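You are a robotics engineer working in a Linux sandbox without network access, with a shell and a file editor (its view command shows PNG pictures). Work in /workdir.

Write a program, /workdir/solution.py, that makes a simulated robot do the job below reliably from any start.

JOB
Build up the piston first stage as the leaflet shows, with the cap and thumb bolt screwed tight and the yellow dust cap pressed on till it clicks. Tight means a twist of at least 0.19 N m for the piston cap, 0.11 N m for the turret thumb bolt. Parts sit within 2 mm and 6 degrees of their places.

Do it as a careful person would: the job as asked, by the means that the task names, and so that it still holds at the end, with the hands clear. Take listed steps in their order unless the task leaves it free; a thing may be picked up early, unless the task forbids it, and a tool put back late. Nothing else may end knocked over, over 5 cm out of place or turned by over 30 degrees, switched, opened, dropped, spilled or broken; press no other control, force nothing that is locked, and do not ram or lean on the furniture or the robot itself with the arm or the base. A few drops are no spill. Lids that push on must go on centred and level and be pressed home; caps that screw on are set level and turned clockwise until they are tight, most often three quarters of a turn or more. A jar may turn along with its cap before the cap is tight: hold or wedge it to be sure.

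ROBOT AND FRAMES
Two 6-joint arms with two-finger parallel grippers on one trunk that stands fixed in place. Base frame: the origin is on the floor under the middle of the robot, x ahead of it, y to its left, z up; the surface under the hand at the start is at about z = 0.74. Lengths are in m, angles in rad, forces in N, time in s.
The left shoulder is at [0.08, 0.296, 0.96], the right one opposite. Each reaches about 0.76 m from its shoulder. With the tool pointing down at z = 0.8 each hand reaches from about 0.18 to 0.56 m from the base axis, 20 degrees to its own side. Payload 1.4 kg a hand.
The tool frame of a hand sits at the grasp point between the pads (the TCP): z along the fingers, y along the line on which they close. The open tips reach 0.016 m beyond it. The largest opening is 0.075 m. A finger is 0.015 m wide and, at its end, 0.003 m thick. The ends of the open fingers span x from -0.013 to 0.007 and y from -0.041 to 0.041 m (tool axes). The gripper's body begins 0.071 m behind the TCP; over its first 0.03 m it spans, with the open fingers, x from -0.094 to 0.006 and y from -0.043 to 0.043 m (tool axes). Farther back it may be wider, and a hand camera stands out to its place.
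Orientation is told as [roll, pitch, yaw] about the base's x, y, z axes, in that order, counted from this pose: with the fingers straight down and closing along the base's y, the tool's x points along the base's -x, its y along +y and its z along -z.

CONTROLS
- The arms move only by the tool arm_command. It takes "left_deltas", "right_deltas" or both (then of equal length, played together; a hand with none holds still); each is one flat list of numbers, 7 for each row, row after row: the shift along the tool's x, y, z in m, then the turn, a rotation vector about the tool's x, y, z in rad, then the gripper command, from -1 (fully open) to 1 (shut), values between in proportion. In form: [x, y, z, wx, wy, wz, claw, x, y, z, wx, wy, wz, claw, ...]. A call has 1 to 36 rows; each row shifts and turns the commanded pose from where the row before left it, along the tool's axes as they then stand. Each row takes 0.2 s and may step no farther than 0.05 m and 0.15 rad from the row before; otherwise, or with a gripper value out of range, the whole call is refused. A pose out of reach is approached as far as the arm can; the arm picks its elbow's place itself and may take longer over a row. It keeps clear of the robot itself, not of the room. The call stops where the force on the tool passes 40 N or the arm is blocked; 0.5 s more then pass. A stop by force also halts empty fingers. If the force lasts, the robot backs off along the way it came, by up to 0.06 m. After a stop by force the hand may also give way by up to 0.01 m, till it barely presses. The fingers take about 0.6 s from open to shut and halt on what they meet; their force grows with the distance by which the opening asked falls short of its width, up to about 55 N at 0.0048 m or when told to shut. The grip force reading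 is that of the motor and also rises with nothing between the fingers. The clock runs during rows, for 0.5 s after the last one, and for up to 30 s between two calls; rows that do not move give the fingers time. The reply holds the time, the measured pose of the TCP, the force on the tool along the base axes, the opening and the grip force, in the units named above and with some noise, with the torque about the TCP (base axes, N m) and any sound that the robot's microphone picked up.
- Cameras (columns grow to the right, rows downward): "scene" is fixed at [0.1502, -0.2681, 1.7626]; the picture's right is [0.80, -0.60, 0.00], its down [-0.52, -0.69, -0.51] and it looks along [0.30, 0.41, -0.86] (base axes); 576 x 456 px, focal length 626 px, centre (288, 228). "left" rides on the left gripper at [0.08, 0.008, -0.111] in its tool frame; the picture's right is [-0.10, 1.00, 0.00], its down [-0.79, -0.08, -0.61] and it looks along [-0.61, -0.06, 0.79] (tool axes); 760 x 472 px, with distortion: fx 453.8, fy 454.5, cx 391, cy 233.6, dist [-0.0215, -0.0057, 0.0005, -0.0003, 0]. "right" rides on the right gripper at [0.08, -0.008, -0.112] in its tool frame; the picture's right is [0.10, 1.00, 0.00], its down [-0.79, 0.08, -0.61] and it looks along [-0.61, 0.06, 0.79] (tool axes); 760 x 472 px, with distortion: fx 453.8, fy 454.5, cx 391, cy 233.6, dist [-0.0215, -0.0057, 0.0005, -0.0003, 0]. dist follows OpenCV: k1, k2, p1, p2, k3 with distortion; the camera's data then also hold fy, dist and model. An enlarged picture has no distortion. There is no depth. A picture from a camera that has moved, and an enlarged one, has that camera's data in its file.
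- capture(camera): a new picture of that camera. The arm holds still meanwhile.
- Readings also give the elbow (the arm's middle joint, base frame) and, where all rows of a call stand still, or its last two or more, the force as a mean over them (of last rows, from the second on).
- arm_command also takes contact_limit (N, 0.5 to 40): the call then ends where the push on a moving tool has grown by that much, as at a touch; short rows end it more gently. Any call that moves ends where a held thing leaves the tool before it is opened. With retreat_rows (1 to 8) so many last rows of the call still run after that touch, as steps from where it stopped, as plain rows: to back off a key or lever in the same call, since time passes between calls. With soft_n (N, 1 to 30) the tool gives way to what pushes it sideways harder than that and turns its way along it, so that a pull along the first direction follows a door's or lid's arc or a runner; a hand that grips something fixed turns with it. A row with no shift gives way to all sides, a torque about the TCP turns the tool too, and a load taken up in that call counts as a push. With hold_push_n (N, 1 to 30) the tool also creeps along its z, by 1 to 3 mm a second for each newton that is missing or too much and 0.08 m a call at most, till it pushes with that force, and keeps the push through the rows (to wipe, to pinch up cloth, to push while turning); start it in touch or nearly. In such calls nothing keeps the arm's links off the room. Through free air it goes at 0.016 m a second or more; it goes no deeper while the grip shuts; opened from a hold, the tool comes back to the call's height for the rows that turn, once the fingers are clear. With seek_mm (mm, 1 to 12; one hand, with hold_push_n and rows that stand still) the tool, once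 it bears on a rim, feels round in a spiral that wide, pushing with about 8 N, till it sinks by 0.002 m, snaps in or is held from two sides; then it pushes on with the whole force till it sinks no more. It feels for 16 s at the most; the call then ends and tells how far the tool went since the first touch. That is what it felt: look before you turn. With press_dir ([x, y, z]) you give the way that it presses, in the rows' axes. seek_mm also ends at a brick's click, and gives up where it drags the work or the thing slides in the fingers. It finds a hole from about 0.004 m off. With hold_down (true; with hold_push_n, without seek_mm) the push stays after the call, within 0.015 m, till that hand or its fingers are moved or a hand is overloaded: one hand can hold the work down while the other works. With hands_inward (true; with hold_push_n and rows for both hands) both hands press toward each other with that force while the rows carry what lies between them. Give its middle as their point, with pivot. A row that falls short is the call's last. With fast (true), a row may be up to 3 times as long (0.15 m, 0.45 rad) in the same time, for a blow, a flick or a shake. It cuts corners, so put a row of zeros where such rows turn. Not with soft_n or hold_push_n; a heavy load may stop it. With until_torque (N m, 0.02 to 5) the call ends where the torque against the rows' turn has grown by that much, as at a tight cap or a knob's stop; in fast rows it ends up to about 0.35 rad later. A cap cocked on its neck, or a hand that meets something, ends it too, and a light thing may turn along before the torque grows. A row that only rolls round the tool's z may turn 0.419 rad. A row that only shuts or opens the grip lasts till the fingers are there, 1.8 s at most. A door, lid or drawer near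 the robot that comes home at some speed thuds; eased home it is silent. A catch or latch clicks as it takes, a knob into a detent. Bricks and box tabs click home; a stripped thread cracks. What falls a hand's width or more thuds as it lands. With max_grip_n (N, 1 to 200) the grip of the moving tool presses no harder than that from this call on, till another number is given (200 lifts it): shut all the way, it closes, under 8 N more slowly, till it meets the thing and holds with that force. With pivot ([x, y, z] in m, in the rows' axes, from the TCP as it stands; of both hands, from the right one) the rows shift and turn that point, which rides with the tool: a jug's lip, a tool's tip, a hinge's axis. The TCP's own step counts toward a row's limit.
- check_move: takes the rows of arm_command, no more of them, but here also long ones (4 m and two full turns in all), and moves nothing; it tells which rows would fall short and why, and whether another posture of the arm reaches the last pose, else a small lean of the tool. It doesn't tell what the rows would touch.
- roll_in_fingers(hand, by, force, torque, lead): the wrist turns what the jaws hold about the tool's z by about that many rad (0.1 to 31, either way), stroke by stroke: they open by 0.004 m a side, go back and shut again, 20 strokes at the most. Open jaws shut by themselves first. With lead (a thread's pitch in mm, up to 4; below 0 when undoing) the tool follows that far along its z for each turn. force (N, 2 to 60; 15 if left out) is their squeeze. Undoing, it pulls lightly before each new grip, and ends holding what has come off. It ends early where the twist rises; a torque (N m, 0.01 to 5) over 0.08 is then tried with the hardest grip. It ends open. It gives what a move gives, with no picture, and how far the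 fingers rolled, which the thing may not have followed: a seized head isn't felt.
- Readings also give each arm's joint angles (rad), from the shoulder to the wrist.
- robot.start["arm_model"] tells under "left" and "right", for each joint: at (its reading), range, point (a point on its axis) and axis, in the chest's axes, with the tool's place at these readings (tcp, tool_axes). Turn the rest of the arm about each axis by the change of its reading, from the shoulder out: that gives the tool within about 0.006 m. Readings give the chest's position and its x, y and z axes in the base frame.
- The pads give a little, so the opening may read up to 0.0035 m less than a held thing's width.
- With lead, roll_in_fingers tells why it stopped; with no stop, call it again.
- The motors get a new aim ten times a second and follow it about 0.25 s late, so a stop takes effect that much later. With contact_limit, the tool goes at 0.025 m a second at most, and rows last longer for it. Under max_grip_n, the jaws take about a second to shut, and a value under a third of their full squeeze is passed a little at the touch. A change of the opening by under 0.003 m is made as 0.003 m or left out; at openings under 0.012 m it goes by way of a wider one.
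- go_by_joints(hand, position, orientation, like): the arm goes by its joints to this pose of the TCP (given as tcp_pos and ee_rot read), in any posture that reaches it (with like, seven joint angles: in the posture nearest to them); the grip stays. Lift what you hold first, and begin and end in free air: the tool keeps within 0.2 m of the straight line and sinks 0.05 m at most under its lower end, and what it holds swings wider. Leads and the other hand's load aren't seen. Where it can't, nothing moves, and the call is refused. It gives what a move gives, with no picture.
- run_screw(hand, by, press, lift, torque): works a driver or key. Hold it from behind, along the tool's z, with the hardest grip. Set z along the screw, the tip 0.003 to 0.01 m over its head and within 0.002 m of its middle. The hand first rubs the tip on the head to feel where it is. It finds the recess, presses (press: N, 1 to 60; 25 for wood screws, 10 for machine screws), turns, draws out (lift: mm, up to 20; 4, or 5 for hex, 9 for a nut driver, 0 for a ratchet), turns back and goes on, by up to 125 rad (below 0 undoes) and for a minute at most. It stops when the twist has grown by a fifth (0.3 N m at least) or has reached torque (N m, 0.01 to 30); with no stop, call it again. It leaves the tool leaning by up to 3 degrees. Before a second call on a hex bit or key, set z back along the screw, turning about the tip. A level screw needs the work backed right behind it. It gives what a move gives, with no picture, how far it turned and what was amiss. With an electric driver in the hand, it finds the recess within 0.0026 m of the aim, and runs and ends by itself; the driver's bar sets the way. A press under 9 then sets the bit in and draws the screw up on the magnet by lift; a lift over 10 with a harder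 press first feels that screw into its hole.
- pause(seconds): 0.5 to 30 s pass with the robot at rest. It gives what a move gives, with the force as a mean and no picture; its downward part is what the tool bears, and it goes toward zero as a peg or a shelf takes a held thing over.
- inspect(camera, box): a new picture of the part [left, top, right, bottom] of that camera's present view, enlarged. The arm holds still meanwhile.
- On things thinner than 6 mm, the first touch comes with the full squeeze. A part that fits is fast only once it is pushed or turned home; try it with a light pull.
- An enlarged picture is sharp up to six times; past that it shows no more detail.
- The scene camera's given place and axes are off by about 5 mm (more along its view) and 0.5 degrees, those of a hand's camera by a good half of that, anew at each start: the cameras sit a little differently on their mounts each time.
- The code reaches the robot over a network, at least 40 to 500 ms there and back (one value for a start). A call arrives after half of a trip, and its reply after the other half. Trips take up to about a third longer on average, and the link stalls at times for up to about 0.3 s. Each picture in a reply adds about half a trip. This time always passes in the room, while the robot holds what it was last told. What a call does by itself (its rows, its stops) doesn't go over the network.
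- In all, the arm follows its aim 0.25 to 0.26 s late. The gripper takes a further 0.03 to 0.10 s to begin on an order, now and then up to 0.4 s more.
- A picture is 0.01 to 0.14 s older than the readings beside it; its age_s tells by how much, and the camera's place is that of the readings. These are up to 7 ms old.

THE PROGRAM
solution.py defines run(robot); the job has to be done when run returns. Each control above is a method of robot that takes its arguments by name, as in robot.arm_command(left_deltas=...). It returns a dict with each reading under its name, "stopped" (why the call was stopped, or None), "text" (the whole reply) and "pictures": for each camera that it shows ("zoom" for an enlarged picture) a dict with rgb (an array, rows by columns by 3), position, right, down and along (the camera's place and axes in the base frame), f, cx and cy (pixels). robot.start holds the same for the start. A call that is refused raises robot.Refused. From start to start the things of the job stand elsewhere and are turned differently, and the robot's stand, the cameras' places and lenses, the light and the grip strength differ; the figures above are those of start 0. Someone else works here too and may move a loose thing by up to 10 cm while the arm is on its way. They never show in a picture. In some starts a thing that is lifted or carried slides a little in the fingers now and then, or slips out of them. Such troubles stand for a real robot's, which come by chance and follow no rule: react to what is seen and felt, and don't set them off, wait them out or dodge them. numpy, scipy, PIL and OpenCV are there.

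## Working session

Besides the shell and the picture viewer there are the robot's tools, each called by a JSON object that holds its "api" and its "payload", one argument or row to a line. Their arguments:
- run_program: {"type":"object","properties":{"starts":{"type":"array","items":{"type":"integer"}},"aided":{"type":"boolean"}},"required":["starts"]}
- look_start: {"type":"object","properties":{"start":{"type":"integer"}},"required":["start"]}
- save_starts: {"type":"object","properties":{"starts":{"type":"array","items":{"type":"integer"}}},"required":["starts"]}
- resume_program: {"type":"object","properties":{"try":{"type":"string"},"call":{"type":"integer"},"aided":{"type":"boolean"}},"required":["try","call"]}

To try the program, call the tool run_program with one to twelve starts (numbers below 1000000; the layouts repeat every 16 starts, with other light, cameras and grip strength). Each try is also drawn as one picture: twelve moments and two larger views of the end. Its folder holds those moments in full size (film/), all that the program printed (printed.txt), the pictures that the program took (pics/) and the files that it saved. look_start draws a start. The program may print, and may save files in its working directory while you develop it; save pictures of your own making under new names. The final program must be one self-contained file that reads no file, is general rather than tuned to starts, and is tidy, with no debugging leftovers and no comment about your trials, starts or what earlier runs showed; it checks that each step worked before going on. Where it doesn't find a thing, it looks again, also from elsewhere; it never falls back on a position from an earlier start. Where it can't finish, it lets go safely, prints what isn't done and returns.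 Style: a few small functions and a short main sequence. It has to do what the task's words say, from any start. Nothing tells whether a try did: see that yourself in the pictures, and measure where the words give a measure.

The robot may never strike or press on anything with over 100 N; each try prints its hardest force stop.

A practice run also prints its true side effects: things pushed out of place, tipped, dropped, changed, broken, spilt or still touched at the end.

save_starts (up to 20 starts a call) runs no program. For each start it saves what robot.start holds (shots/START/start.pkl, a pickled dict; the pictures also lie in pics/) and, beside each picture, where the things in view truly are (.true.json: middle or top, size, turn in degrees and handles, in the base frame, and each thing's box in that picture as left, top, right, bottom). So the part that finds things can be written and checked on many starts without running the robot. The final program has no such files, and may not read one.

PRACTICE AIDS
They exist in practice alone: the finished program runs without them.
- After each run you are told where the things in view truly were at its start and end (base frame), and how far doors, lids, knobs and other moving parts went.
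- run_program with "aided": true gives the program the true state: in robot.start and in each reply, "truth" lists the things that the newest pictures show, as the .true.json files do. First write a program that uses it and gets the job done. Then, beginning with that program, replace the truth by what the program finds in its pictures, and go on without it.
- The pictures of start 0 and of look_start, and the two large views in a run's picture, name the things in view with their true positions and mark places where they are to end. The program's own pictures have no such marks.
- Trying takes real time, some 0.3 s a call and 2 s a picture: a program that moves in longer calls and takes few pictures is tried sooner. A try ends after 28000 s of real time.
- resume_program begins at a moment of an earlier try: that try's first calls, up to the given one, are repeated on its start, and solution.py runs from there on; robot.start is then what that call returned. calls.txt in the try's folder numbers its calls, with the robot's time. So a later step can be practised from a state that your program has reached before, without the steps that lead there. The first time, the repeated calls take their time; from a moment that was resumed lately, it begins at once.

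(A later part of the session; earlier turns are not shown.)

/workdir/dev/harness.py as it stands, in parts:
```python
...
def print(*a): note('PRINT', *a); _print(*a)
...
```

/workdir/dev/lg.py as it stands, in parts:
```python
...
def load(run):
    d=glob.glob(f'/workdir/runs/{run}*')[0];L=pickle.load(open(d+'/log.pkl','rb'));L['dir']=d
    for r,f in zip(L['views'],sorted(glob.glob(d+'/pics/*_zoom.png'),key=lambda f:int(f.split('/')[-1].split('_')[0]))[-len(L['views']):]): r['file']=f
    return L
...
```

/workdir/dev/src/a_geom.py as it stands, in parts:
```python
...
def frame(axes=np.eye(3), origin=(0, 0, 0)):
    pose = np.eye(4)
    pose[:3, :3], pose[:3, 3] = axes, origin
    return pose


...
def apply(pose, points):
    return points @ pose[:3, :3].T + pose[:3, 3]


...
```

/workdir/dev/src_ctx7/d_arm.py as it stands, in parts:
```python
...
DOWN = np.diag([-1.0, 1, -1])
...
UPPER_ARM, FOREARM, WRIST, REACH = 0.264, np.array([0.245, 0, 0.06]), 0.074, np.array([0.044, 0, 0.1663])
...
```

```bash
cd /workdir/dev/src; cat i_fasten.py j_main.py; cat ../harness.py; cat ../e8.py
```

```text
# ---------------------------------------------------------------- screwing and pressing

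def sight(cell, arm, point):
    """Corrects an arm's errors by its own view of the stack."""
    view = cell.look(arm, point, 0.15)
    if register(view, cell.stack, [], 0.008, 0.015) > 0.3:
        arm.learn(view.pose, point)


def best_stroke(cell, arm, part):
    """The cost, the first hold and the angle of the best clockwise stroke on the part at its place."""
    pose = part.at(part.home + 0.002)
    poses, costs = holds(cell, arm, part, part.grasps, pose)
    options = []
    for count in range(3, 13):
        total = costs[(np.arange(24)[:, None] - np.arange(count)) % 24].max(1) + 6 / count
        best = np.unravel_index(total.argmin(), total.shape)
        options.append((total.min(), inv(part.at(part.home)) @ poses[best], (count - 1) * 15 * DEG))
    return min(options, key=lambda option: option[0])


def arc(arm, start, angles):
    """The joint angles that turn a hand clockwise about the body's axis, bearing down a little."""
    return arm.joints(np.array([shift(-min(angle / 0.3, 1) * MM * Z) @ turn(-angle * Z) @ start for angle in angles]))


def stroke(arm, part, start, angles, squeeze, torque):
    """Takes hold of the part, turns it through these angles, lets go and turns back. Gives why it ended early."""
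    reason = ''
    arm.grip(0, squeeze)
    try:
        arm.follow(arc(arm, start, angles), until_torque=torque)
    except Stopped as stop:
        reason = str(stop)
    arm.grip(part.gap - 0.005)
    turned = -rotvec(arm.pose() @ inv(start))[2]
    arm.follow([*arc(arm, start, np.linspace(turned, 0, 2 + int(abs(turned) / 0.125))[1:]), arm.joints(start)])
    return turned, reason


def screw(cell, part, tight, squeeze):
    """Turns the part down, stroke by stroke, till a slow stroke twice meets more than that torque."""
    thing = cell.stack[-1]
    _, hold, angle, arm = min(((*best_stroke(cell, arm, part), arm) for arm in cell.arms), key=lambda option: option[0])
    park(cell, cell.other(arm))
    arm.grip(part.gap - 0.005)
    travel(cell, arm, shift(0.035 * Z) @ thing.pose @ hold)
    sight(cell, arm, thing.pose[:3, 3])
    arm.slide(thing.pose @ hold)
    sight(cell, arm, thing.pose[:3, 3])
    arm.settle(thing.pose @ hold, -Z, 0.0015)
    level, slow, firm = part.level(thing.pose), False, 0
    for _ in range(60):
        if slow:
            turned, reason = stroke(arm, part, thing.pose @ hold, np.arange(0, min(angle, 0.6), 0.02), squeeze + 17, tight + 0.14)
            firm = firm + 1 if 'torque' in reason else 0
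        else:
            turned, reason = stroke(arm, part, thing.pose @ hold, np.linspace(0, angle, 2 + int(angle / 0.125)), squeeze, tight + 0.07)
        level -= turned / (2 * np.pi) * MM
        thing.pose = part.at(max(level, part.home))
        slow = bool(reason) or (not slow and level < part.home - MM)
        if firm == 2:
            break
    let_go(arm, part, Z)
    cell.stack.pop()
    if not is_in_place(cell, part) or firm < 2 or part.level(cell.stack[-1].pose) > part.home + 0.0015:
        raise Trouble(f'the {part.name} is not screwed home')
    cell.stack[-1].pose = part.at(part.home)


def pinch_pose(cell, gap):
    """The arm and the pose in which its fingers span the dust cap's end and the back of the inlet's wheel."""
    poses = np.array([INLET @ turn(angle * Z) @ frame(np.c_[-side * Y, side * Z, -X], (0.025, side * 0.0015, 0.023 + gap / 2))
                      for angle in np.arange(-90, 91, 5) * DEG for side in (1, -1)])
    crowding = np.exp(-cell.room(poses, Gripper(gap).probes()) / 0.001)
    costs = np.array([strain(arm, poses) + strain(arm, poses @ shift(-0.04 * Z)) + crowding for arm in cell.arms])
    arm, best = np.unravel_index(costs.argmin(), costs.shape)
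    return cell.arms[arm], poses[best]


def press(cell, part):
    """Squeezes the dust cap onto the inlet with one hand, till it clicks."""
    gap, point = 0.045, part.at(0.02)[:3, 3]
    arm, goal = pinch_pose(cell, gap)
    way = goal[:3, 2]
    park(cell, cell.other(arm))
    arm.grip(gap)
    travel(cell, arm, shift(-0.04 * way) @ goal)
    sight(cell, arm, point)
    for _ in range(4):
        arm.settle(shift(-0.011 * way) @ goal, way, 0.0006)
        sight(cell, arm, point)
        if abs((goal - arm.pose())[:3, 3] @ part.out) < 0.0007:
            break
    arm.creep((goal - arm.pose())[:3, 3] @ way * way, 0.002)
    clicked = 'snap' in arm.grip(0, 200)['text'] or 0.03 < arm.gap < 0.0337
    arm.grip(gap)
    arm.slide(shift(-0.04 * way) @ arm.pose())
    if not clicked:
        raise Trouble(f'the {part.name} cap has not clicked')


# ---------------------------------------------------------------- the job

def carry(cell, part, shunned, direct=True):
    """Makes one transfer of a part, after finding it if need be. Gives whether it is in its place then."""
    for arm in cell.arms:
        if arm.load:
            put_away(cell, arm, part)
    if part not in cell.loose:
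        survey(cell, [part])
    if part not in cell.loose:
        return is_in_place(cell, part)
    transfer = plan(cell, part, shunned, direct)
    shunned[cell.arms.index(transfer.arm), max(transfer.grasp - 1, 0):transfer.grasp + 2] += 0.2
    pick(cell, part, transfer)
    if transfer.target is not None:
        set_down(cell, transfer.arm, part, transfer.target)
        return False
    insert(cell, transfer.arm, part)
    return is_in_place(cell, part)


def persist(step, tries, aim):
    """Repeats a step till it gives True."""
    for _ in range(tries):
        try:
            if step():
                return
        except Trouble as trouble:
            print(f'trying again: {trouble}')
    raise Trouble(f'could not {aim}')


def secure(cell, part):
    """Takes a round part that lies near the board's edge to an open spot, before it can roll off."""
    def is_safe():
        thing = cell.loose.get(part)
        return thing and (abs(thing.pose[2, 2]) > 0.9 or inland(apply(thing.pose, part.middle)) > 0.033)

    shunned = np.zeros((2, len(part.grasps)))
    persist(lambda: is_safe() or carry(cell, part, shunned, direct=False), 8, f'secure the {part.name}')


def mount(cell, part):
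    shunned = np.zeros((2, len(part.grasps)))
    persist(lambda: carry(cell, part, shunned), 12, f'put the {part.name} in its place')
    if part is CAP:
        screw(cell, part, tight=0.19, squeeze=26)
    elif part is BOLT:
        screw(cell, part, tight=0.11, squeeze=18)
    elif part is DUST:
        persist(lambda: press(cell, part) or True, 3, 'press the dust cap home')


def run(robot):
    left, cell = list(PARTS), None
    try:
        cell = set_up(robot)
        survey(cell, PARTS)
        secure(cell, CAP)
        while left:
            mount(cell, left[0])
            left.pop(0)
    except Trouble as trouble:
        print(f'{trouble}; not done: {", ".join(part.name for part in left)}')
    for arm in cell.arms if cell else ():
        with suppress(Trouble):
            if arm.load:
                put_away(cell, arm, left[0])
            park(cell, arm)


# ================================================================ dev harness
import pickle, time, traceback, os
cv2.setNumThreads(1)
np.set_printoptions(precision=2, suppress=True, linewidth=200)
LOG = dict(calls=[], views=[], notes=[])
class Spy:
    def __init__(self, robot):
        self.robot, self.start, self.Refused, self.n, self.last = robot, robot.start, robot.Refused, 0, robot.start
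        self.t = 0; self.truth = {t['name']: t for t in robot.start.get('truth', [])}
        LOG['truth0'] = dict(self.truth); LOG['lens'] = {k: {a: b for a, b in p.items() if a != 'rgb'} for k, p in robot.start['pictures'].items()}
    def __getattr__(self, name):
        def call(**kw):
            t = time.time(); r = getattr(self.robot, name)(**kw); self.n += 1; self.last = r; self.t = r.get('time_s', self.t)
            for x in r.get('truth', []) or []: self.truth[x['name']] = x
            LOG['calls'].append(dict(n=self.n, name=name, kw=kw, real=time.time() - t, reply={k: v for k, v in r.items() if k != 'pictures'}))
            return r
        return call
SPY = None
def note(*a):
    s = '[%d %.0fs] ' % (SPY.n, SPY.t) + ' '.join(('%.2f' % x if isinstance(x, float) else str(x)) for x in a)
    LOG['notes'].append(s); open('log.txt', 'a').write(s + '\n')
_look = Cell.look
def _spy_look(self, eye, point, span):
    v = _look(self, eye, point, span)
    v.rec = dict(n=SPY.n, eye=eye.name, pose0=v.pose.copy(), hands=[(h.solid.gap, h.pose) for h in v.hands], q=getattr(eye, 'q', None), aim=getattr(eye, 'aim', None),
                 point=np.array(point), span=span, pic={k: x for k, x in SPY.last['pictures']['zoom'].items() if k != 'rgb'}, fits=[], mount=eye.mount, base=self.arms[0].base)
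    LOG['views'].append(v.rec); return v
Cell.look = _spy_look
def _name(solid):
    for k, s in SHAPES.items():
        if s is solid: return k
    if solid is PLATE.solid: return 'plate'
    return ('hand', solid.gap) if isinstance(solid, Gripper) else '?'
_fit = fit
def fit(width, *sights, **k):
    ms, scs = _fit(width, *sights, **k)
    for s, m, sc in zip(sights, ms, scs):
        if hasattr(s.view, 'rec'):
            s.view.rec['fits'].append(dict(cam=s.view.pose.copy(), things=[(_name(t.solid), m @ t.pose) for t in s.things], others=[(_name(t.solid), t.pose) for t in s.others], score=sc))
    return ms, scs
_real_run = globals().get('run')
def run(robot):
    global SPY
    SPY = Spy(robot); t = time.time()
    try:
        (globals().get('experiment') or _real_run)(SPY)
    except Exception:
        note(traceback.format_exc()); print('EXC', traceback.format_exc()[-100:])
    finally:
        note('real', time.time() - t, 'cpu', time.process_time())
        pickle.dump(LOG, open('log.pkl', 'wb'))

NAMES = {'valve seat': 'seat', 'spring shim': 'shim', 'main spring': 'spring', 'piston': 'piston', 'swivel washer': 'washer', 'port turret': 'turret', 'piston cap': 'cap', 'turret thumb bolt': 'bolt', 'inlet dust cap': 'dust', 'first stage body': 'body'}
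PART = {p.name: p for p in PARTS}
def true_B():
    B = np.array(SPY.truth['first stage job board']['centre']) + [.025, 0, 0]; B[2] = .751; return B
def true_pose(name):
    t = [v for k, v in SPY.truth.items() if NAMES.get(k) == name][0]
    return frame(rot(t['yaw'] * DEG * Z) @ rot(t.get('tilt', 0) * DEG * Y), np.array(t['centre']) - true_B()) @ shift(-PART[name].middle)
def tell(name):
    for k, t in SPY.truth.items():
        if NAMES.get(k) == name: note('TRUE', name, (np.array(t['centre']) - true_B()) * 1000, 'tilt', t.get('tilt'), 'yaw', t['yaw'], 'z', np.array(t.get('foot_top_z', 0)) * 1000 - 751)
def checkpoint(cell, tag):
    st = dict(n=SPY.n, truth=SPY.truth, trunk=[t.pose for t in cell.trunk], stack=[(_name(t.solid), t.pose) for t in cell.stack], loose={p.name: t.pose for p, t in cell.loose.items()},
              lens={e.name: e.lens for e in (cell.scene, *cell.arms)}, scene=cell.scene.mount,
              arms=[{k: (v if k != 'load' or v is None else (_name(v.solid), v.pose)) for k, v in a.__dict__.items() if k not in ('robot', 'lens')} for a in cell.arms])
    pickle.dump(st, open(f'ck_{tag}.pkl', 'wb')); note('CHECKPOINT', tag)
def restore(robot, path):
    st = pickle.load(open(path, 'rb')); robot.truth.update(st['truth']); robot.n = st['n']
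    robot.start = dict(robot.start); robot.start['pictures'] = st['lens']
    rd = Arm.read; Arm.read = lambda s, r: setattr(s, 'q', MIDDLE); cell = Cell(robot); Arm.read = rd
    for t, p in zip(cell.trunk, st['trunk']): t.pose = p
    cell.stack = list(BODY) + [Thing(SHAPES[n], p) for n, p in st['stack'][3:]]; cell.loose = {PART[n]: Thing(SHAPES[n], p) for n, p in st['loose'].items()}
    cell.scene.mount = st['scene']
    for a, d in zip(cell.arms, st['arms']):
        a.__dict__.update(d)
        if a.load: a.load = Thing(SHAPES[a.load[0]], a.load[1])
    return cell
def traced(name, fmt):
    f = globals()[name]
    def g(*a, **k):
        r = f(*a, **k); note(name, *fmt(r, *a)); return r
    globals()[name] = g
def _off(part, pose):
    o = inv(part.axis) @ pose; return 'xyz', o[:3, 3] * 1000, 'tilt', o[:2, 2] / DEG
def _lean(g): return np.arctan2(-g[0, 2], -g[2, 2]) / DEG
def _true(part):
    try: p = true_pose(part.name); return apply(p, part.middle) * 1000
    except Exception: return np.zeros(3)
_fit_held = fit_held; HELD = []
def fit_held(*a):
    r = _fit_held(*a); HELD.append(r[0]); return r
def _w(r, cell, arm, part, *a):
    sc = np.array(HELD); HELD.clear()
    return (*_off(part, r), 'load', arm.load.pose[:3, 3] * 1000, '%.0f' % _lean(inv(arm.load.pose)), 'sc', sc, 'err', np.round(apply(r, part.middle) * 1000 - _true(part), 1) if SPY.truth else '')
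traced('watch', _w)
_recognise = recognise
def recognise(view, part, poses, others, reach):
    r = _recognise(view, part, poses, others, reach)
    if hasattr(view, 'rec'): view.rec['fits'] = [f for f in view.rec['fits'] if f.get('final') or f['things'][0][0] not in PART] + [dict(cam=view.pose.copy(), things=[(part.name, r[1])], others=[(_name(t.solid), t.pose) for t in others], score=r[0], final=True)]
    view.rec['loose'] = [(_name(t.solid), t.pose) for t in others]
    m = apply(r[1], part.middle) * 1000
    note('  recognise', part.name, r[0], np.round(m), r[1][:3, 2], 'err', np.round(m - _true(part), 1) if SPY.truth else '')
    return r
traced('plan', lambda r, cell, part, *a: (part.name, r.arm.name, 'lean %.0f' % _lean(part.grasps[r.grasp]), 'w %.0f' % (1000 * part.widths[r.grasp]), 'cost', r.cost, None if r.target is None else (r.target[:3, 3] * 1000, r.target[:3, 2])))
traced('pick', lambda r, cell, part, tr: ('gap', tr.arm.gap * 1000, 'of', part.widths[tr.grasp] * 1000))
traced('seen_at_place', lambda r, cell, arm, part: (part.name, arm.name, r[0] * 1000, 'sc', r[1], 'true', _true(part) - 1000 * part.solid.height / 2 * part.out))
def _yaw(name):
    return [t.get('yaw') for n, t in SPY.truth.items() if NAMES.get(n) == name]
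traced('stroke', lambda r, arm, part, start, angles, sq, tq: (part.name, sq, tq, '%.0f of %.0f' % (r[0] / DEG, angles[-1] / DEG), r[1][11:60], [(c['reply'][arm.name + '_wrist_torque'][2], c['reply'][arm.name + '_grip_width'], c['reply'][arm.name + '_finger_force']) for c in LOG['calls'][-4:-2]]))
traced('sight', lambda r, cell, arm, p: (LOG['views'][-1]['fits'][-1]['score'], (LOG['views'][-1]['fits'][-1]['cam'] - LOG['views'][-1]['pose0'])[:3, 3] * 1000, 'yaws', _yaw('body'), _yaw('cap'), _yaw('bolt')))
traced('survey', lambda r, cell, parts: ('missing', [p.name for p in parts if p not in cell.loose]))
traced('set_down', lambda r, cell, arm, part, t: (part.name,))
traced('put_away', lambda r, cell, arm, part: (part.name,))
traced('press', lambda r, cell, part: ([(c['reply'].get('left_grip_width'), c['reply'].get('right_grip_width')) for c in LOG['calls'][-3:-2]],))
_look_over = look_over
def look_over(cell, arm, missing, middle):
    note('station', arm.name, middle, [p.name for p in missing]); n = len(LOG['views']); known = [(_name(t.solid), t.pose) for t in cell.loose.values()]
    _look_over(cell, arm, missing, middle); LOG['views'][n].update(station=True, known=known, stack=[(_name(t.solid), t.pose) for t in cell.stack])
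_mount = mount
def mount(cell, part):
    _mount(cell, part); checkpoint(cell, part.name)
_print = print
def print(*a): note('PRINT', *a); _print(*a)
_settle, _creep, _order = Arm.settle, Arm.creep, Arm.order
def _s(self, goal, way, within):
    n = SPY.n; _settle(self, goal, way, within); note('  settle', SPY.n - n, (self.pose() - goal)[:3, 3] * 1000)
def _c(self, motion, *a):
    p = self.pose(); r = _creep(self, motion, *a); note('  creep', motion * 1000, 'went', (self.pose() - p)[:3, 3] * 1000); return r
def _o(self, control, **k):
    r = _order(self, control, **k); x = [l for l in r['text'].split('\n') if not l.startswith(('left', 'right', 'chest', 'time_s', 'truth', 'stops so'))]
    if x: note('  !', *x)
    return r
Arm.settle, Arm.creep, Arm.order = _s, _c, _o
START = int(os.getcwd().split('start')[-1])
_survey = survey
def record(cell):
    for x, y, heading in ((-0.06, 0.2, 0), (0.04, 0.11, -0.7), (-0.06, 0.33, 0.3), (-0.06, -0.17, 0), (0.04, -0.11, -0.7), (-0.13, -0.06, -0.5)):
        arm, middle = cell.arms[y < 0], np.array([x, y, 0])
        with suppress(NoWay):
            park(cell, cell.other(arm)); look_from(cell, arm, middle, 0.33, heading * arm.side, 0.15)
            ov = Overview(cell.look(arm, middle, 1)); LOG['views'][-1].update(station=True); tried = 0
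            for k in range(12):
                depth = ov.blobs(cell.stack) * (tried == 0)
                if depth.max() < 0.004: break
                point = Overview.PLACES[np.unravel_index(depth.argmax(), depth.shape)]
                tried = tried + (norm(Overview.PLACES - point, axis=-1) < depth.max() + 0.012)
                cell.look(arm, point, 0.06 + 2.5 * depth.max()); LOG['views'][-1].update(blob=depth.max())
            note('station', x, y, k)
def survey(cell, parts):
    if len(parts) > 1:
        record(cell); LOG['survey_truth'] = dict(SPY.truth); LOG['B'] = true_B(); note('origin err', (inv(cell.arms[0].base)[:3, 3] - true_B()) * 1000)
        for p in PARTS: cell.loose[p] = Thing(p.solid, true_pose(p.name))
        checkpoint(cell, 'setup')
    else:
        for a in cell.arms: park(cell, a)
        for a in cell.arms:
            with suppress(NoWay):
                look_from(cell, a, np.array([-0.06, 0.17 * a.side, 0]), 0.33, 0, 0.15); cell.look(a, (-0.06, 0.17 * a.side, 0), 1); park(cell, a)
        cell.look(cell.scene, (0, 0, 0), 1); p = parts[0]; pose = true_pose(p.name); note('TRUTH SURVEY', p.name, pose[:3, 3] * 1000, pose[:3, 2])
        if pose[2, 3] < -0.05: raise RuntimeError('on the floor')
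        if norm((inv(p.axis) @ pose)[:2, 3]) > 0.006: cell.loose[p] = Thing(p.solid, pose)
_carry = carry
def carry(*a, **k):
    if SPY.t > 1150: raise RuntimeError('too long')
    return _carry(*a, **k)
_screw = screw
def screw(cell, part, **k):
    _screw(cell, part, **k)
    if part is BOLT and START % 3 == 0:
        _, hold, angle, arm = min(((*best_stroke(cell, arm, part), arm) for arm in cell.arms), key=lambda option: option[0]); pose = cell.stack[-1].pose
        travel(cell, arm, shift(0.035 * Z) @ pose @ hold); arm.slide(pose @ hold); arm.settle(pose @ hold, -Z, 0.0015)
        for tq in (0.33, 0.42, 0.52):
            stroke(arm, part, pose @ hold, np.arange(0, 0.4, 0.02), 200, tq); sight(cell, arm, pose[:3, 3])
        let_go(arm, part, Z)
```

```bash
cd /workdir/dev; cat mock.py; cat sv.py; cat lib.py; cat ed.py; cat fake.py; ls
```

```text
# kinematic mock: checks code paths and plans for all layouts, without pictures
import sys;sys.path.insert(0,'/workdir/dev')
from lib import *
import lib
exec(open('/workdir/dev/fake.py').read())
def truths(s):
    T=truth_of(s)
    for d in sorted(glob.glob('/workdir/runs/0[12]*_start*')):
        if int(d.split('start')[-1])%16==s and os.path.exists(d+'/log.pkl'):
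            L=pickle.load(open(d+'/log.pkl','rb'))
            for k,v in {**L.get('survey_truth',{}),**L.get('truth0',{})}.items(): T.setdefault(k,v)
            for c in L['calls'][:40]:
                for v in c['reply'].get('truth',[]) or []: T.setdefault(v['name'],v)
    return T
class Mock:
    class Refused(Exception): pass
    def __init__(s,cell): s.cell=cell;s.t=0;s.cmd={a.name:a.foot@forward(a.q) for a in cell.arms};s.gap={a.name:OPEN for a in cell.arms};s.width=0;s.turned=0
    def reply(s,stopped=None):
        r=dict(stopped=stopped,text='snap')
        for a in s.cell.arms:
            p=a.foot@forward(backward(inv(a.foot)@s.cmd[a.name]));r[a.name+'_tcp_pos']=p[:3,3];r[a.name+'_ee_rot']=Rotation.from_matrix(p[:3,:3]@DOWN).as_euler('xyz');r[a.name+'_grip_width']=s.gap[a.name]
        return r
    def arm_command(s,until_torque=None,max_grip_n=None,**k):
        (n,d),=k.items();n=n[:-7];d=np.reshape(d,(-1,7));s.t+=.2*len(d)+.8
        assert norm(d[:,:3],axis=1).max()<=.05 and norm(d[:,3:6],axis=1).max()<=.15
        for r in d: s.cmd[n]=s.cmd[n]@frame(rot(r[3:6]),r[:3])
        g=(1-d[-1,6])/2*OPEN;s.gap[n]=g if g>0 else s.width
        if until_torque: s.turned+=norm(d[:,3:6],axis=1).sum()
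        return s.reply('torque' if until_torque and s.turned>30 else None)
    def go_by_joints(s,hand,position,orientation):
        s.cmd[hand]=frame(Rotation.from_euler('xyz',orientation).as_matrix()@DOWN,position);return s.reply()
lib.FRICTION*=0
lib.recheck=lambda *a:None;lib.sight=lambda *a:None
lib.watch=lambda cell,arm,part,first=False:arm.pose()@arm.load.pose
lib.seen_at_place=lambda cell,arm,part:((part.home if cell.arms[0].robot.turned>30 or part not in (CAP,BOLT) else part.rest-.003),.9)
def nosurvey(cell,parts): raise RuntimeError('survey '+parts[0].name)
lib.survey=nosurvey
_plan=lib.plan
def plan2(cell,part,*a):
    tr=_plan(cell,part,*a);R=cell.arms[0].robot;R.width=part.widths[tr.grasp];R.turned=0;g=part.grasps[tr.grasp]
    OUT.append('%s:%s%.0f/%.1f%s'%(part.name[:3],tr.arm.name[0],np.arctan2(-g[0,2],-g[2,2])/DEG,tr.cost,'' if tr.target is None else '>'));return tr
lib.plan=plan2;lib.print=lambda *a:OUT.append(str(a)[16:46])
def go(s):
    global OUT;OUT=[];EXTRA[s]={};EXTRA[s]=truths(s)
    cell,B=fake_cell(s);R=Mock(cell)
    for a in cell.arms: a.robot=R
    try:
        lib.secure(cell,CAP)
        for p in PARTS:
            try: lib.mount(cell,p)
            except RuntimeError as e: OUT.append(str(e));cell.stack.append(Thing(p.solid,p.at(p.home)))
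        for a in cell.arms: park(cell,a)
    except Exception as e:
        import traceback;OUT.append(traceback.format_exc()[-70:])
    return '%d %.0fs '%(s,R.t)+' '.join(OUT)
if __name__=='__main__':
    from multiprocessing import Pool
    for l in Pool(2).imap(go,[int(a) for a in sys.argv[1:]] or range(16)): print(l)
from lg import *
RUNS=(48,49,50,51,52,53,54,55,56,58,60,62)
PART={p.name:p for p in PARTS}
def truths(L):
    out={}
    O=inv(L['views'][-1]['base'])[:3,3]
    for k,t in L['survey_truth'].items():
        n=NAMES.get(k)
        if n in PART: out[n]=(np.array(t['centre'])-L['B'],t.get('tilt',0),t['yaw'])
    return out
def labelled(L):
    T=truths(L);out=[]
    for r in L['views']:
        if r.get('station'): st=r
        if 'blob' in r:
            eye=r['pose0'][:3,3];ray=unit(r['point']-eye)
            d={n:norm(np.cross(c-eye,ray))-max(PART[n].solid.radius,PART[n].solid.height/2) for n,(c,_,_) in T.items()}
            n=min(d,key=d.get)
            out.append((st,r,n if d[n]<0.004 else None,d[n]))
    return T,out
# dev helper: loads the source pieces into this namespace
import os;os.environ["OMP_NUM_THREADS"]=os.environ["OPENBLAS_NUM_THREADS"]="1"
import glob,pickle,sys,os,time,json
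for _f in sorted(glob.glob('/workdir/dev/src/[a-y]_*.py')): exec(compile(open(_f).read(),_f,'exec'))
np.set_printoptions(precision=2,suppress=True,linewidth=200)
exec(open('/workdir/dev/draw.py').read())
NAMES = {'valve seat': 'seat', 'spring shim': 'shim', 'main spring': 'spring', 'piston': 'piston', 'swivel washer': 'washer', 'port turret': 'turret', 'piston cap': 'cap', 'turret thumb bolt': 'bolt', 'inlet dust cap': 'dust', 'first stage body': 'body'}
cv2.setNumThreads(1)
def sub(f,a,b):
    f=f if '/' in f else '/workdir/dev/src/'+f
    s=open(f).read();assert s.count(a)==1,(f,a,s.count(a));open(f,'w').write(s.replace(a,b))
def between(f,a,b,new):
    f=f if '/' in f else '/workdir/dev/src/'+f
    s=open(f).read();i=s.index(a);j=s.index(b,i) if b else len(s);open(f,'w').write(s[:i]+new+s[j:])
def truth_of(s):
    T={}
    for c in ('left','right','scene'):
        d=json.load(open(f'/workdir/shots/{s}/pics/000_{c}.true.json'))
        T.update({t['name']:t for t in (d if isinstance(d,list) else d['things'])})
    T.update({k:v for k,v in EXTRA.get(s,{}).items() if k not in T})
    return T
EXTRA={}
def truth_pose(part,t,B):
    yaw,tilt=t['yaw']*DEG,t.get('tilt',0)*DEG
    return frame(rot(yaw*Z)@rot(tilt*Y),np.array(t['centre'])-B)@shift(-part.middle)
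class FakeRobot:
    def __init__(s,n): s.start=pickle.load(open(f'/workdir/shots/{n}/start.pkl','rb'))
BODIES=[(.53,.07)]
def fake_cell(s):
    cell=Cell(FakeRobot(s));T=truth_of(s)
    B=np.array(T['first stage job board']['centre'])+[.025,0,0] if 'first stage job board' in T else np.array(T['first stage body']['centre']);B[2]=.751
    cell.set_origin(B)
    for a in cell.arms: a.q=a.aim=parking(a)
    P={p.name:p for p in PARTS}
    for n,t in T.items():
        if NAMES.get(n) in P: cell.loose[P[NAMES[n]]]=Thing(P[NAMES[n]].solid,truth_pose(P[NAMES[n]],t,B))
    return cell,B
ba.py
ba2.py
ba3.py
ba4.py
build.sh
cal1.py
cal2.pkl
cal2.py
draw.py
e1.py
e2.py
e3.py
e4.py
e5.py
e6.py
e7.py
e8.py
ed.py
fake.py
fing.py
harness.py
k0.py
k1.py
k2.py
kerr.py
lg.py
lib.py
meas.py
mock.py
rp.py
src
src_ctx5
src_ctx6
src_ctx7
st.py
sv.py
t1.py
t10.py
t11.py
t12.py
t13.py
t14.py
t15.py
t16.py
t17.py
t18.py
t19.py
t2.py
t20.py
t21.py
t22.py
t23.py
t24.py
t25.py
t26.py
t27.py
t28.py
t29.py
t3.py
t30.py
t31.py
t32.py
t33.py
t34.py
t35.py
t4.py
t5.py
t6.py
t7.py
t8.py
t9.py
tm.py
v0.py
v1.py
```

```bash
cd /workdir/dev; for f in t30.py t31.py t32.py t33.py t34.py t35.py lg.py v1.py draw.py t24.py t26.py; do echo "## $f"; cat $f; done; ls /tmp/*.pkl; ls ../runs | tail -14
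```

```text
## t30.py
from sv import *
def surface(solid):
    a,b=solid.corners,np.roll(solid.corners,-1,0)
    pts=[]
    for p,q in zip(a,b):
        n=int(norm(q-p)/0.003+.5)
        for s in (np.arange(n)+.5)/max(n,1):
            r,z=p+s*(q-p);m=int(2*np.pi*r/0.003)
            t=np.arange(m)*2*np.pi/max(m,1);pts.append(np.c_[r*np.cos(t),r*np.sin(t),z+0*t])
    return np.vstack(pts)
SURF={p:surface(p.solid) for p in PARTS}
def feats(v,part,pose,others):
    th=Thing(part.solid,pose);P=apply(pose,SURF[part])
    hs=v.hands;v.hands=[];own=(th.distance(P[:,None]+unit(v.pose[:3,3]-P)[:,None]*(np.linspace(.7,9,20)[:,None]**2*MM)).min(1)>-1e-4);v.hands=hs
    P=P[own];ok=v.sees(P,others)
    if ok.sum()<3: return dict(vis=0)
    uv=v.pixels(P[ok]).astype(int);rgb=v.rgb[uv[:,1],uv[:,0]]
    rows=v.outline([th],others);px,nr=v.normals(rows[:,:3],rows[:,3:6]);_,lk=v.nearest_edges(px,nr,1.2)
    pw=np.sqrt(sum((s[uv[:,1],uv[:,0]]**2).sum(1) for s in v.slopes))
    return dict(vis=ok.mean(),rgb=rgb,med=np.median(v.rgb.reshape(-1,3),0),p75=np.percentile(v.rgb.mean(2),75),pw=pw,share=lk@rows[:,6]/max(rows[:,6].sum(),15),clutter=v.clutter(th),scale=v.scale(pose[:3,3]))
if __name__=='__main__':
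  out=[]
  for s in map(int,sys.argv[1:]):
    L=load(f'020_start{s}');T,B=labelled(L);last=None;t=time.time()
    for st,r,n,d in B:
        if st is not last: ov=Overview(view(L,st));last=st;seen=set()
        if n in seen or r['point'][0]>0.128: continue
        if n: seen.add(n)
        v=view(L,r)
        for p in PARTS:
            if ov.may_be(p,r['point']) and 0.5*p.solid.radius<r['blob']<2*p.solid.radius+0.008:
                sc,pose=recognise(v,p,guesses(p,v,r['point']),BODY+FIXTURES,0.02)
                out.append(dict(s=s,n=r['n'],label=n,part=p.name,score=sc,pose=pose,err=apply(pose,p.middle)-T[p.name][0],tilt=T[p.name][1],blob=r['blob'],**feats(v,p,pose,BODY+FIXTURES)))
    print(s,time.time()-t,flush=True)
  pickle.dump(out,open(f'/tmp/sv_{sys.argv[1]}.pkl','wb'))
## t31.py
from sv import *
D=[d for f in glob.glob('/tmp/sv_*.pkl') for d in pickle.load(open(f,'rb')) if d['vis']>0]
for d in D:
    p=PART[d['part']];tilt=np.degrees(np.arccos(np.clip(d['pose'][2,2],-1,1)))
    dt=min(abs(tilt-d['tilt']),abs(180-tilt-d['tilt']) if p.two_ended else 999)
    d['ok']=norm(d['err'][:2])<0.014 and dt<20
    d['near']=norm(d['err'][:2])<0.03
    g=d['rgb'].mean(1);d['tone']=np.median(g)/d['med'].mean();d['grain']=np.mean(d['pw']/(d['pw']+4))
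    hsv=cv2.cvtColor(d['rgb'][None],cv2.COLOR_RGB2HSV)[0].astype(int)
    d['col']=np.mean((hsv[:,1]>120)&(abs((hsv[:,0]-p.hue+90)%180-90)<8)) if p.hue is not None else np.mean(hsv[:,1]<120)
    c=d['rgb']/d['rgb'].sum(1,keepdims=True).clip(1);d['same']=np.mean((norm(c-d['med']/d['med'].sum(),axis=1)<0.015)&(abs(g/d['med'].mean()-.9)<.2))
if __name__=='__main__':
  for p in PARTS:
    for name,sel in (('true',lambda d:d['ok']),('wrongpose',lambda d:not d['ok'] and d['near'] and d['score']>.15),('false',lambda d:not d['near'] and d['score']>.15)):
        A=[d for d in D if d['part']==p.name and sel(d)]
        if A: print('%-7s%-10s%3d'%(p.name,name,len(A)),*[k+str(np.percentile([d[k] for d in A],[0,15,50,85,100])) for k in ('score','vis','tone','grain','col','same')])
## t32.py
from t31 import *
def feats(v,part,pose):
    th=Thing(part.solid,pose);k=0.002*v.scale(pose[:3,3]);inside=v.silhouette(th.rims())
    band=np.abs(cv2.distanceTransform(1-inside,cv2.DIST_L2,3)-1.2*k-2)<0.8*k
    core=cv2.distanceTransform(inside,cv2.DIST_L2,3)>0.7*k
    if not core.any() or not band.any(): return None
    g=v.rgb.mean(2,dtype=np.float32);fine,coarse=(cv2.GaussianBlur(g,(0,0),s*k) for s in (0.15,0.6))
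    hsv=cv2.cvtColor(v.rgb,cv2.COLOR_RGB2HSV)[core].astype(int)
    return dict(tone=np.median(g[core])/np.percentile(g[band],70),grain=np.median(np.abs(fine-coarse)[core])/np.mean(g[core])*10,vis=v.sees(th.rims(),BODY).mean(),
      col=np.mean((hsv[:,1]>120)&(abs((hsv[:,0]-part.hue+90)%180-90)<8)) if part.hue is not None else np.mean(hsv[:,1]<120))
out=[]
for s in RUNS:
    L=load(f'020_start{s}');V={r['n']:r for r in L['views']};last=None
    for d in D:
        if d['s']==s and (d['ok'] or d['score']>.15):
            if d['n']!=last: v=view(L,V[d['n']]);last=d['n']
            f=feats(v,PART[d['part']],d['pose'])
            if f: out.append(dict(s=s,n=d['n'],part=d['part'],kind='true' if d['ok'] else 'wrongpose' if d['near'] else 'false',score=d['score'],pose=d['pose'],**f))
    for r in L['views']:
        for f in r['fits']:
            if f.get('final'):
                n,pose=f['things'][0];x=feats(view(L,r),PART[n],pose)
                if x: out.append(dict(s=s,n=r['n'],part=n,kind='recheck',score=f['score'],pose=pose,**x))
pickle.dump(out,open('/tmp/f2.pkl','wb'))
for p in PARTS:
    for kind in ('true','recheck','false'):
        A=[d for d in out if d['part']==p.name and d['kind']==kind]
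        if A: print('%-7s%-8s%3d'%(p.name,kind,len(A)),*[k+str(np.percentile([d[k] for d in A],[0,10,50,90,100])) for k in ('score','vis','tone','grain','col')])
## t33.py
from sv import *
D=pickle.load(open('/tmp/f2.pkl','rb'))
G=dict(seat=(.75,9,0,.4),spring=(.3,9,.8,9),cap=(.3,9,.13,9),turret=(.45,9,0,.45),bolt=(0,.55,0,.6))
for d in D:
    a,b,c,e=G.get(d['part'],(0,9,0,9));p=PART[d['part']]
    d['final']=d['score']+(.15 if p is SPRING else 0)-max(a-d['tone'],d['tone']-b,0)-max(c-d['grain'],d['grain']-e,0)-max(.8-d['vis'],0)-max((.8 if p.hue is None or p is DUST else .2)-d['col'],0)
ims=[];Ls={}
for d in D:
    if (d['kind'] in('false','wrongpose') and d['final']>.24) or (d['kind'] in ('true','recheck') and d['final']<.28):
        print(len(ims),d['s'],d['n'],d['part'],d['kind'],*['%s %.2f'%(k,d[k]) for k in ('final','score','vis','tone','grain','col')])
        L=Ls.setdefault(d['s'],None) or load(f'020_start{d["s"]}');Ls[d['s']]=L
        v=view(L,[r for r in L['views'] if r['n']==d['n']][0])
        ims.append(crop(v,[Thing(PART[d['part']].solid,d['pose'])],W=200,H=180,text='%d %s %s %.2f'%(len(ims),d['part'],d['kind'][:4],d['final'])))
sheet(ims,9)
## t34.py
from sv import *
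L=load('020_start52')
for r in L['views']:
    if r['n'] in (547,550,553,555,556,557):
        tool=r['hands'][0][1];c=apply(inv(r['pose0']),r['point']);t=apply(inv(tool),r['point'])
        print(r['n'],'in tool',t*1000,'cam',c*1000,np.degrees(np.arctan2(c[1],c[2])),'tool z',tool[:3,2],'tcp',tool[:3,3]*1000,r['point']*1000,r['q'],r['aim'])
## t35.py
from sv import *
for s in RUNS:
    L=load(f'020_start{s}');o=[]
    for r in [r for r in L['views'] if r.get('station')][::3]:
        v=view(L,r);ov=Overview(v);hsv=cv2.cvtColor(ov.flat(v.rgb),cv2.COLOR_RGB2HSV);m=ov.shown&(inland(Overview.PLACES)>0.01)&~ov.covered([t.rims() for t in BODY],3)
        o.append((np.median(hsv[m],0),np.percentile(hsv[m][:,1],90)))
    print(s,o)
for s in range(16):
    S=pickle.load(open(f'/workdir/shots/{s}/start.pkl','rb'));o=[]
    for k in ('left','right'):
        hsv=cv2.cvtColor(S['pictures'][k]['rgb'],cv2.COLOR_RGB2HSV).reshape(-1,3);m=(abs(hsv[:,0].astype(int)-100)<8)&(hsv[:,1]>35)&(hsv[:,2]>110)
        if m.sum()>5000: o.append(np.percentile(hsv[m][:,1],[50,90]))
    print(s,o)
## lg.py
import sys;sys.path.insert(0,'/workdir/dev')
from lib import *
def load(run):
    d=glob.glob(f'/workdir/runs/{run}*')[0];L=pickle.load(open(d+'/log.pkl','rb'));L['dir']=d
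    for r,f in zip(L['views'],sorted(glob.glob(d+'/pics/*_zoom.png'),key=lambda f:int(f.split('/')[-1].split('_')[0]))[-len(L['views']):]): r['file']=f
    return L
def solid(n):
    if isinstance(n,tuple): return Gripper(n[1])
    return PLATE.solid if n=='plate' else SHAPES.get(n)
def things(lst): return [Thing(solid(n),p) for n,p in lst if solid(n) is not None]
def view(L,r,pose=None):
    pic=dict(r['pic']);pic['rgb']=cv2.imread(r['file'])[...,::-1].copy()
    return View(pic,r['pose0'] if pose is None else pose,[Thing(Gripper(g),p) for g,p in r['hands']])
def shown(L,r,scale=1):
    """picture with the last fit of each group drawn"""
    v=view(L,r);im=(255*(v.rgb/255.)**.75).astype(np.uint8);last={}
    for f in r['fits']: last[str(f['things'][0][0])]=f
    txt='%d %s'%(r['n'],r['eye'])
    for k,f in last.items():
        v.pose=f['cam'];g=things(f['things']);hs=v.hands
        if 'hand' in k: v.hands=[]
        if not g: continue
        rows=v.outline(g,things(f['others']));v.hands=hs;txt+=' %s:%.2f'%(k[:7],f['score'])
        if len(rows)<2: continue
        uv,n=v.normals(rows[:,:3],rows[:,3:6]);_,ok=v.nearest_edges(uv,n,1.2)
        for (a,b),o in zip(uv,ok): cv2.circle(im,(int(a*16),int(b*16)),18,(0,255,0) if o>.25 else (255,0,255),-1,cv2.LINE_AA,4)
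    return label(upright(v,im),txt)
def show(L,ns=None,cols=3,size=(608,378)):
    sheet([shown(L,r) for r in L['views'] if ns is None or r['n'] in ns],cols,size=size)
if __name__=='__main__':
    L=load(sys.argv[1]);a,b=int(sys.argv[2]),int(sys.argv[3]);cols=int(sys.argv[4]) if len(sys.argv)>4 else 3
    show(L,range(a,b+1),cols,(1824//cols,1134//cols))
## v1.py
from lg import *
ims=[]
for a in sys.argv[2:]:
    run,ns=a.split(':');L=load(run)
    for n in ns.split(','):
        ims+=[shown(L,r) for r in L['views'] if r['n']==int(n)]
cols=int(sys.argv[1]);sheet(ims,cols,size=(1824//cols,1134//cols))
## draw.py
def draw(view, groups, others=(), scale=1, gamma=0.75):
    im = cv2.resize((255*(view.rgb/255.)**gamma).astype(np.uint8), None, fx=scale, fy=scale, interpolation=cv2.INTER_CUBIC)
    allt=[t for g in groups for t in g]
    for g in groups:
        rows = view.outline(g, [t for t in allt if t not in g]+list(others))
        if len(rows)<2: continue
        uv, n = view.normals(rows[:,:3], rows[:,3:6]); _, ok = view.nearest_edges(uv, n, 1.2)
        for (u, v), o in zip((uv + .5) * scale - .5, ok):
            cv2.circle(im, (int(u * 16), int(v * 16)), 14, (0, 255, 0) if o > .25 else (255, 0, 255), -1, cv2.LINE_AA, 4)
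    return im
def upright(view, im): return np.ascontiguousarray(im[::-1, ::-1]) if view.pose[2,1]>0 else im
def crop(v,g,others=(),W=420,H=380,text=''):
    rows=v.outline(g,others)
    uv=v.pixels(rows[:,:3]) if len(rows)>2 else v.pixels(g[0].pose[:3,3]+np.eye(3)*.02)
    c=(uv.min(0)+uv.max(0))/2;k=min(W/(np.ptp(uv[:,0])+30),H/(np.ptp(uv[:,1])+30),3)
    im=upright(v,cv2.getRectSubPix(draw(v,[g],others,k),(W,H),tuple(map(float,c*k))))
    return label(im,text)
def label(im,text):
    for c,t in(((0,0,0),3),((255,255,0),1)): cv2.putText(im,text,(4,16),0,.5,c,t,cv2.LINE_AA)
    return im
def sheet(ims,cols,name='/workdir/m.png',size=None):
    ims=list(ims);size=size or ims[0].shape[1::-1]
    ims=[cv2.resize(i,size,interpolation=cv2.INTER_AREA) for i in ims]
    while len(ims)%cols: ims.append(ims[0]*0)
    cv2.imwrite(name,np.vstack([np.hstack(ims[i:i+cols]) for i in range(0,len(ims),cols)])[...,::-1])
def rectify(v,origin,u,w,ru,rw,k=8,gamma=.7):
    """picture on the plane origin + a*u + b*w, a in ru, b in rw (mm), with a 5 mm grid"""
    a=np.arange(ru[0],ru[1],1/k);b=np.arange(rw[1],rw[0],-1/k)
    P=np.array(origin)+MM*(a[None,:,None]*np.array(u)+b[:,None,None]*np.array(w))
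    im=cv2.remap((255*(v.rgb/255.)**gamma).astype(np.uint8),v.pixels(P).astype(np.float32),None,cv2.INTER_CUBIC)
    for x in range(ru[0]//5*5,ru[1],5):
        for y in range(rw[0]//5*5,rw[1],5):
            p=(int(round((x-ru[0])*k)),int(round((rw[1]-y)*k)));cv2.drawMarker(im,p,(255,0,0),0,7 if x%10==0 and y%10==0 else 3)
            if y==rw[0]//5*5+5 and x%10==0: cv2.putText(im,str(x),(p[0]-10,p[1]+18),0,.45,(255,0,0))
            if x==ru[0]//5*5+5 and y%10==0: cv2.putText(im,str(y),(p[0]-34,p[1]+4),0,.45,(255,0,0))
    return im
## t24.py
from lg import *
run,name=sys.argv[1],sys.argv[2]
L=load(run)
st=[int(l[1:].split()[0]) for l in L['notes'] if 'stroke '+name in l]
a,b=int(sys.argv[3]),int(sys.argv[4])
B=L['B']
for c in L['calls'][st[a]-4:st[b]]:
    r=c['reply']
    k=[k for k in c['kw'] if 'deltas' in k]
    if not k: continue
    h=k[0].split('_')[0]
    R=Rotation.from_euler('xyz',r[h+'_ee_rot']).as_matrix()@DOWN
    print(c['n'],r['time_s'],h,len(c['kw'][k[0]])//7,(np.array(r[h+'_tcp_pos'])-B)*1000,'z',R[:,2],'F',r[h+'_wrist_force'],'T',r[h+'_wrist_torque'],'gap %.1f'%(r[h+'_grip_width']*1000),r[h+'_finger_force'],(r['stopped'] or '')[:40])
## t26.py
from lg import *
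def skel(r,h,side):
    R=Rotation.from_euler('xyz',r[h+'_ee_rot']).as_matrix()@DOWN; tcp=np.array(r[h+'_tcp_pos']); foot=np.array([.06,.3*side,.96])
    q=backward(frame(R,tcp-foot)); W=tcp-R@REACH
    H=rot(q[0]*Z); upper,fore,wrist=(H@rot(a*Y) for a in np.cumsum(q[1:4]-[0,np.pi/2,np.pi/2]))
    S=foot+H@(0.02*X); E=S+UPPER_ARM*upper[:,2]; J=E+fore@FOREARM; E2=E+0.06*fore[:,2]
    pts=[S,E,J,W,tcp]
    return np.vstack([np.linspace(a,b,8) for a,b in zip(pts,pts[1:])]),E2
for s in (48,49,50,51,52,53,54,55,56,58,60,62):
    L=load(f'020_start{s}');out=[]
    for c in L['calls']:
        r=c['reply']
        if 'left_tcp_pos' not in r: continue
        a,b=skel(r,'left',1)[0],skel(r,'right',-1)[0]
        d=norm(a[:,None]-b,axis=2);i,j=np.unravel_index(d.argmin(),d.shape)
        d2=d.copy();d2[16:,16:]=9;i2,j2=np.unravel_index(d2.argmin(),d.shape)
        out.append((d.min(),c['n'],i,j,'meet' in r['text'],d2.min(),i2,j2))
    print(s,[('%.3f'%o[0],*o[1:5]) for o in sorted(out)[:2]],'links',[('%.3f'%o[5],o[1],*o[6:]) for o in sorted(out,key=lambda o:o[5])[:1]],[(o[1],'%.3f'%o[0]) for o in out if o[4]])
/tmp/cal1.pkl
/tmp/f2.pkl
/tmp/sv_48.pkl
/tmp/sv_55.pkl
019_start2
019_start3
020_start48
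020_start49
020_start50
020_start51
020_start52
020_start53
020_start54
020_start55
020_start56
020_start58
020_start60
020_start62
```

```bash
cd /workdir/dev; cp -r src src_ctx8; cat > t36.py <<'E'
from lg import *
for s in (48,49,50,51,52,53,54,55,56,58,60,62):
    L=load(f'020_start{s}');out=[]
    for c in L['calls']:
        r=c['reply']
        if 'left_tcp_pos' not in r: continue
        for h,side in (('left',1),('right',-1)):
            if h+'_deltas' not in c['kw']: continue
            R=Rotation.from_euler('xyz',r[h+'_ee_rot']).as_matrix()@DOWN; tcp=np.array(r[h+'_tcp_pos']); foot=np.array([.06,.3*side,.96])
            P=frame(R,tcp-foot);W=P[:3,3]-R@REACH;cam=apply(P,np.array([.08,0,-.111]))
            out.append((min(norm(p[:2]) for p in np.linspace(W,P[:3,3],6)),norm(cam[:2]),c['n'],h,'meet' in r['text'],P[:3,3]*1000,W*1000,cam*1000,[l for l in r['text'].split('\n') if 'meet' in l]))
    o=min(out,key=lambda o:o[0]);o2=min(out,key=lambda o:o[1]);print(s,'spine %.3f'%o[0],o[5],o[6],'cam %.3f'%o2[1],o2[7])
    for o in out:
        if o[4]: print('    ',o)
E
python3 t36.py; grep -n -B6 -A6 meet ../runs/020_start60/log.txt | cut -c1-220 | head -60
```

```text
48 spine 0.226 [204.  -97.5  60.7] [ 214.27 -104.55  232.27] cam 0.127 [114.28 -55.07 154.89]
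49 spine 0.186 [ 162.1   91.6 -159.6] [198.49  92.55   8.53] cam 0.127 [114.86  54.26 169.46]
50 spine 0.188 [229.9 145.7  20.9] [172.19  75.63 167.02] cam 0.127 [114.76  54.53 165.79]
     (np.float64(0.3489117290701646), np.float64(0.353634841612554), 597, 'left', True, array([ 161.4, -356.2,   18.9]), array([  74.87, -340.78,  166.78]), array([  26.34, -352.65,   40.53]), ['left hand out of reach, approached as far as the arm can: row 20 (row 20: the arm would meet the other arm; short by 0.019 m and 0.0 rad)'])
51 spine 0.220 [200.8  88.8  68.9] [211.73  97.2  240.37] cam 0.121 [111.72  46.54 163.77]
52 spine 0.166 [229.7 132.5  12.9] [158.36  49.17 145.41] cam 0.124 [112.05 -53.66 164.19]
     (np.float64(0.36821562847297673), np.float64(0.3684032035770565), 477, 'left', True, array([ 178.2, -358.6,  -17.4]), array([  92.78, -356.34,  131.9 ]), array([  43.54, -365.82,    5.72]), ['left hand out of reach, approached as far as the arm can: row 21 (row 21: the arm would meet the other arm; short by 0.013 m and 0.0 rad)'])
53 spine 0.228 [206.  -98.2  72.5] [ 213.86 -101.95  244.3 ] cam 0.127 [114.66 -54.64 164.59]
54 spine 0.193 [265.9 138.7 -25.2] [183.68  60.1  103.85] cam 0.128 [115.03 -55.16 164.09]
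55 spine 0.190 [249.1  64.9 -37.8] [189.13 -22.11  97.94] cam 0.127 [114.66 -55.32 163.78]
56 spine 0.166 [239.2  69.  -30.8] [165.17 -11.97 101.7 ] cam 0.126 [113.7  -54.91 162.49]
     (np.float64(0.3293353553165163), np.float64(0.3208076428517291), 369, 'left', True, array([ 202.3, -284.5,  102.5]), array([ 138.43, -298.83,  261.58]), array([  74.41, -312.06,  142.58]), ['left hand out of reach, approached as far as the arm can: row 17 (row 17: the arm would meet the other arm; short by 0.038 m and 0.07 rad)'])
58 spine 0.165 [213.   60.6   6.7] [164.35 -12.28 154.73] cam 0.117 [115.85  13.69 -53.89]
60 spine 0.139 [201.3  57.7  14.3] [135.19 -30.73 146.22] cam 0.084 [ 79.39 -26.59   5.84]
     (np.float64(0.1673554380891297), np.float64(0.08372545887506135), 404, 'right', True, array([192.8,  26.3, -49.5]), array([164.95, -28.26, 111.25]), array([ 79.39, -26.59,   5.84]), ["right hand out of reach, approached as far as the arm can: row 9 (row 9: the arm would meet the robot's body; short by 0.008 m and 0.122 rad)"])
62 spine 0.171 [218.2  60.5 -22.3] [167.29 -35.83 110.82] cam 0.126 [114.05  53.21 167.51]
```

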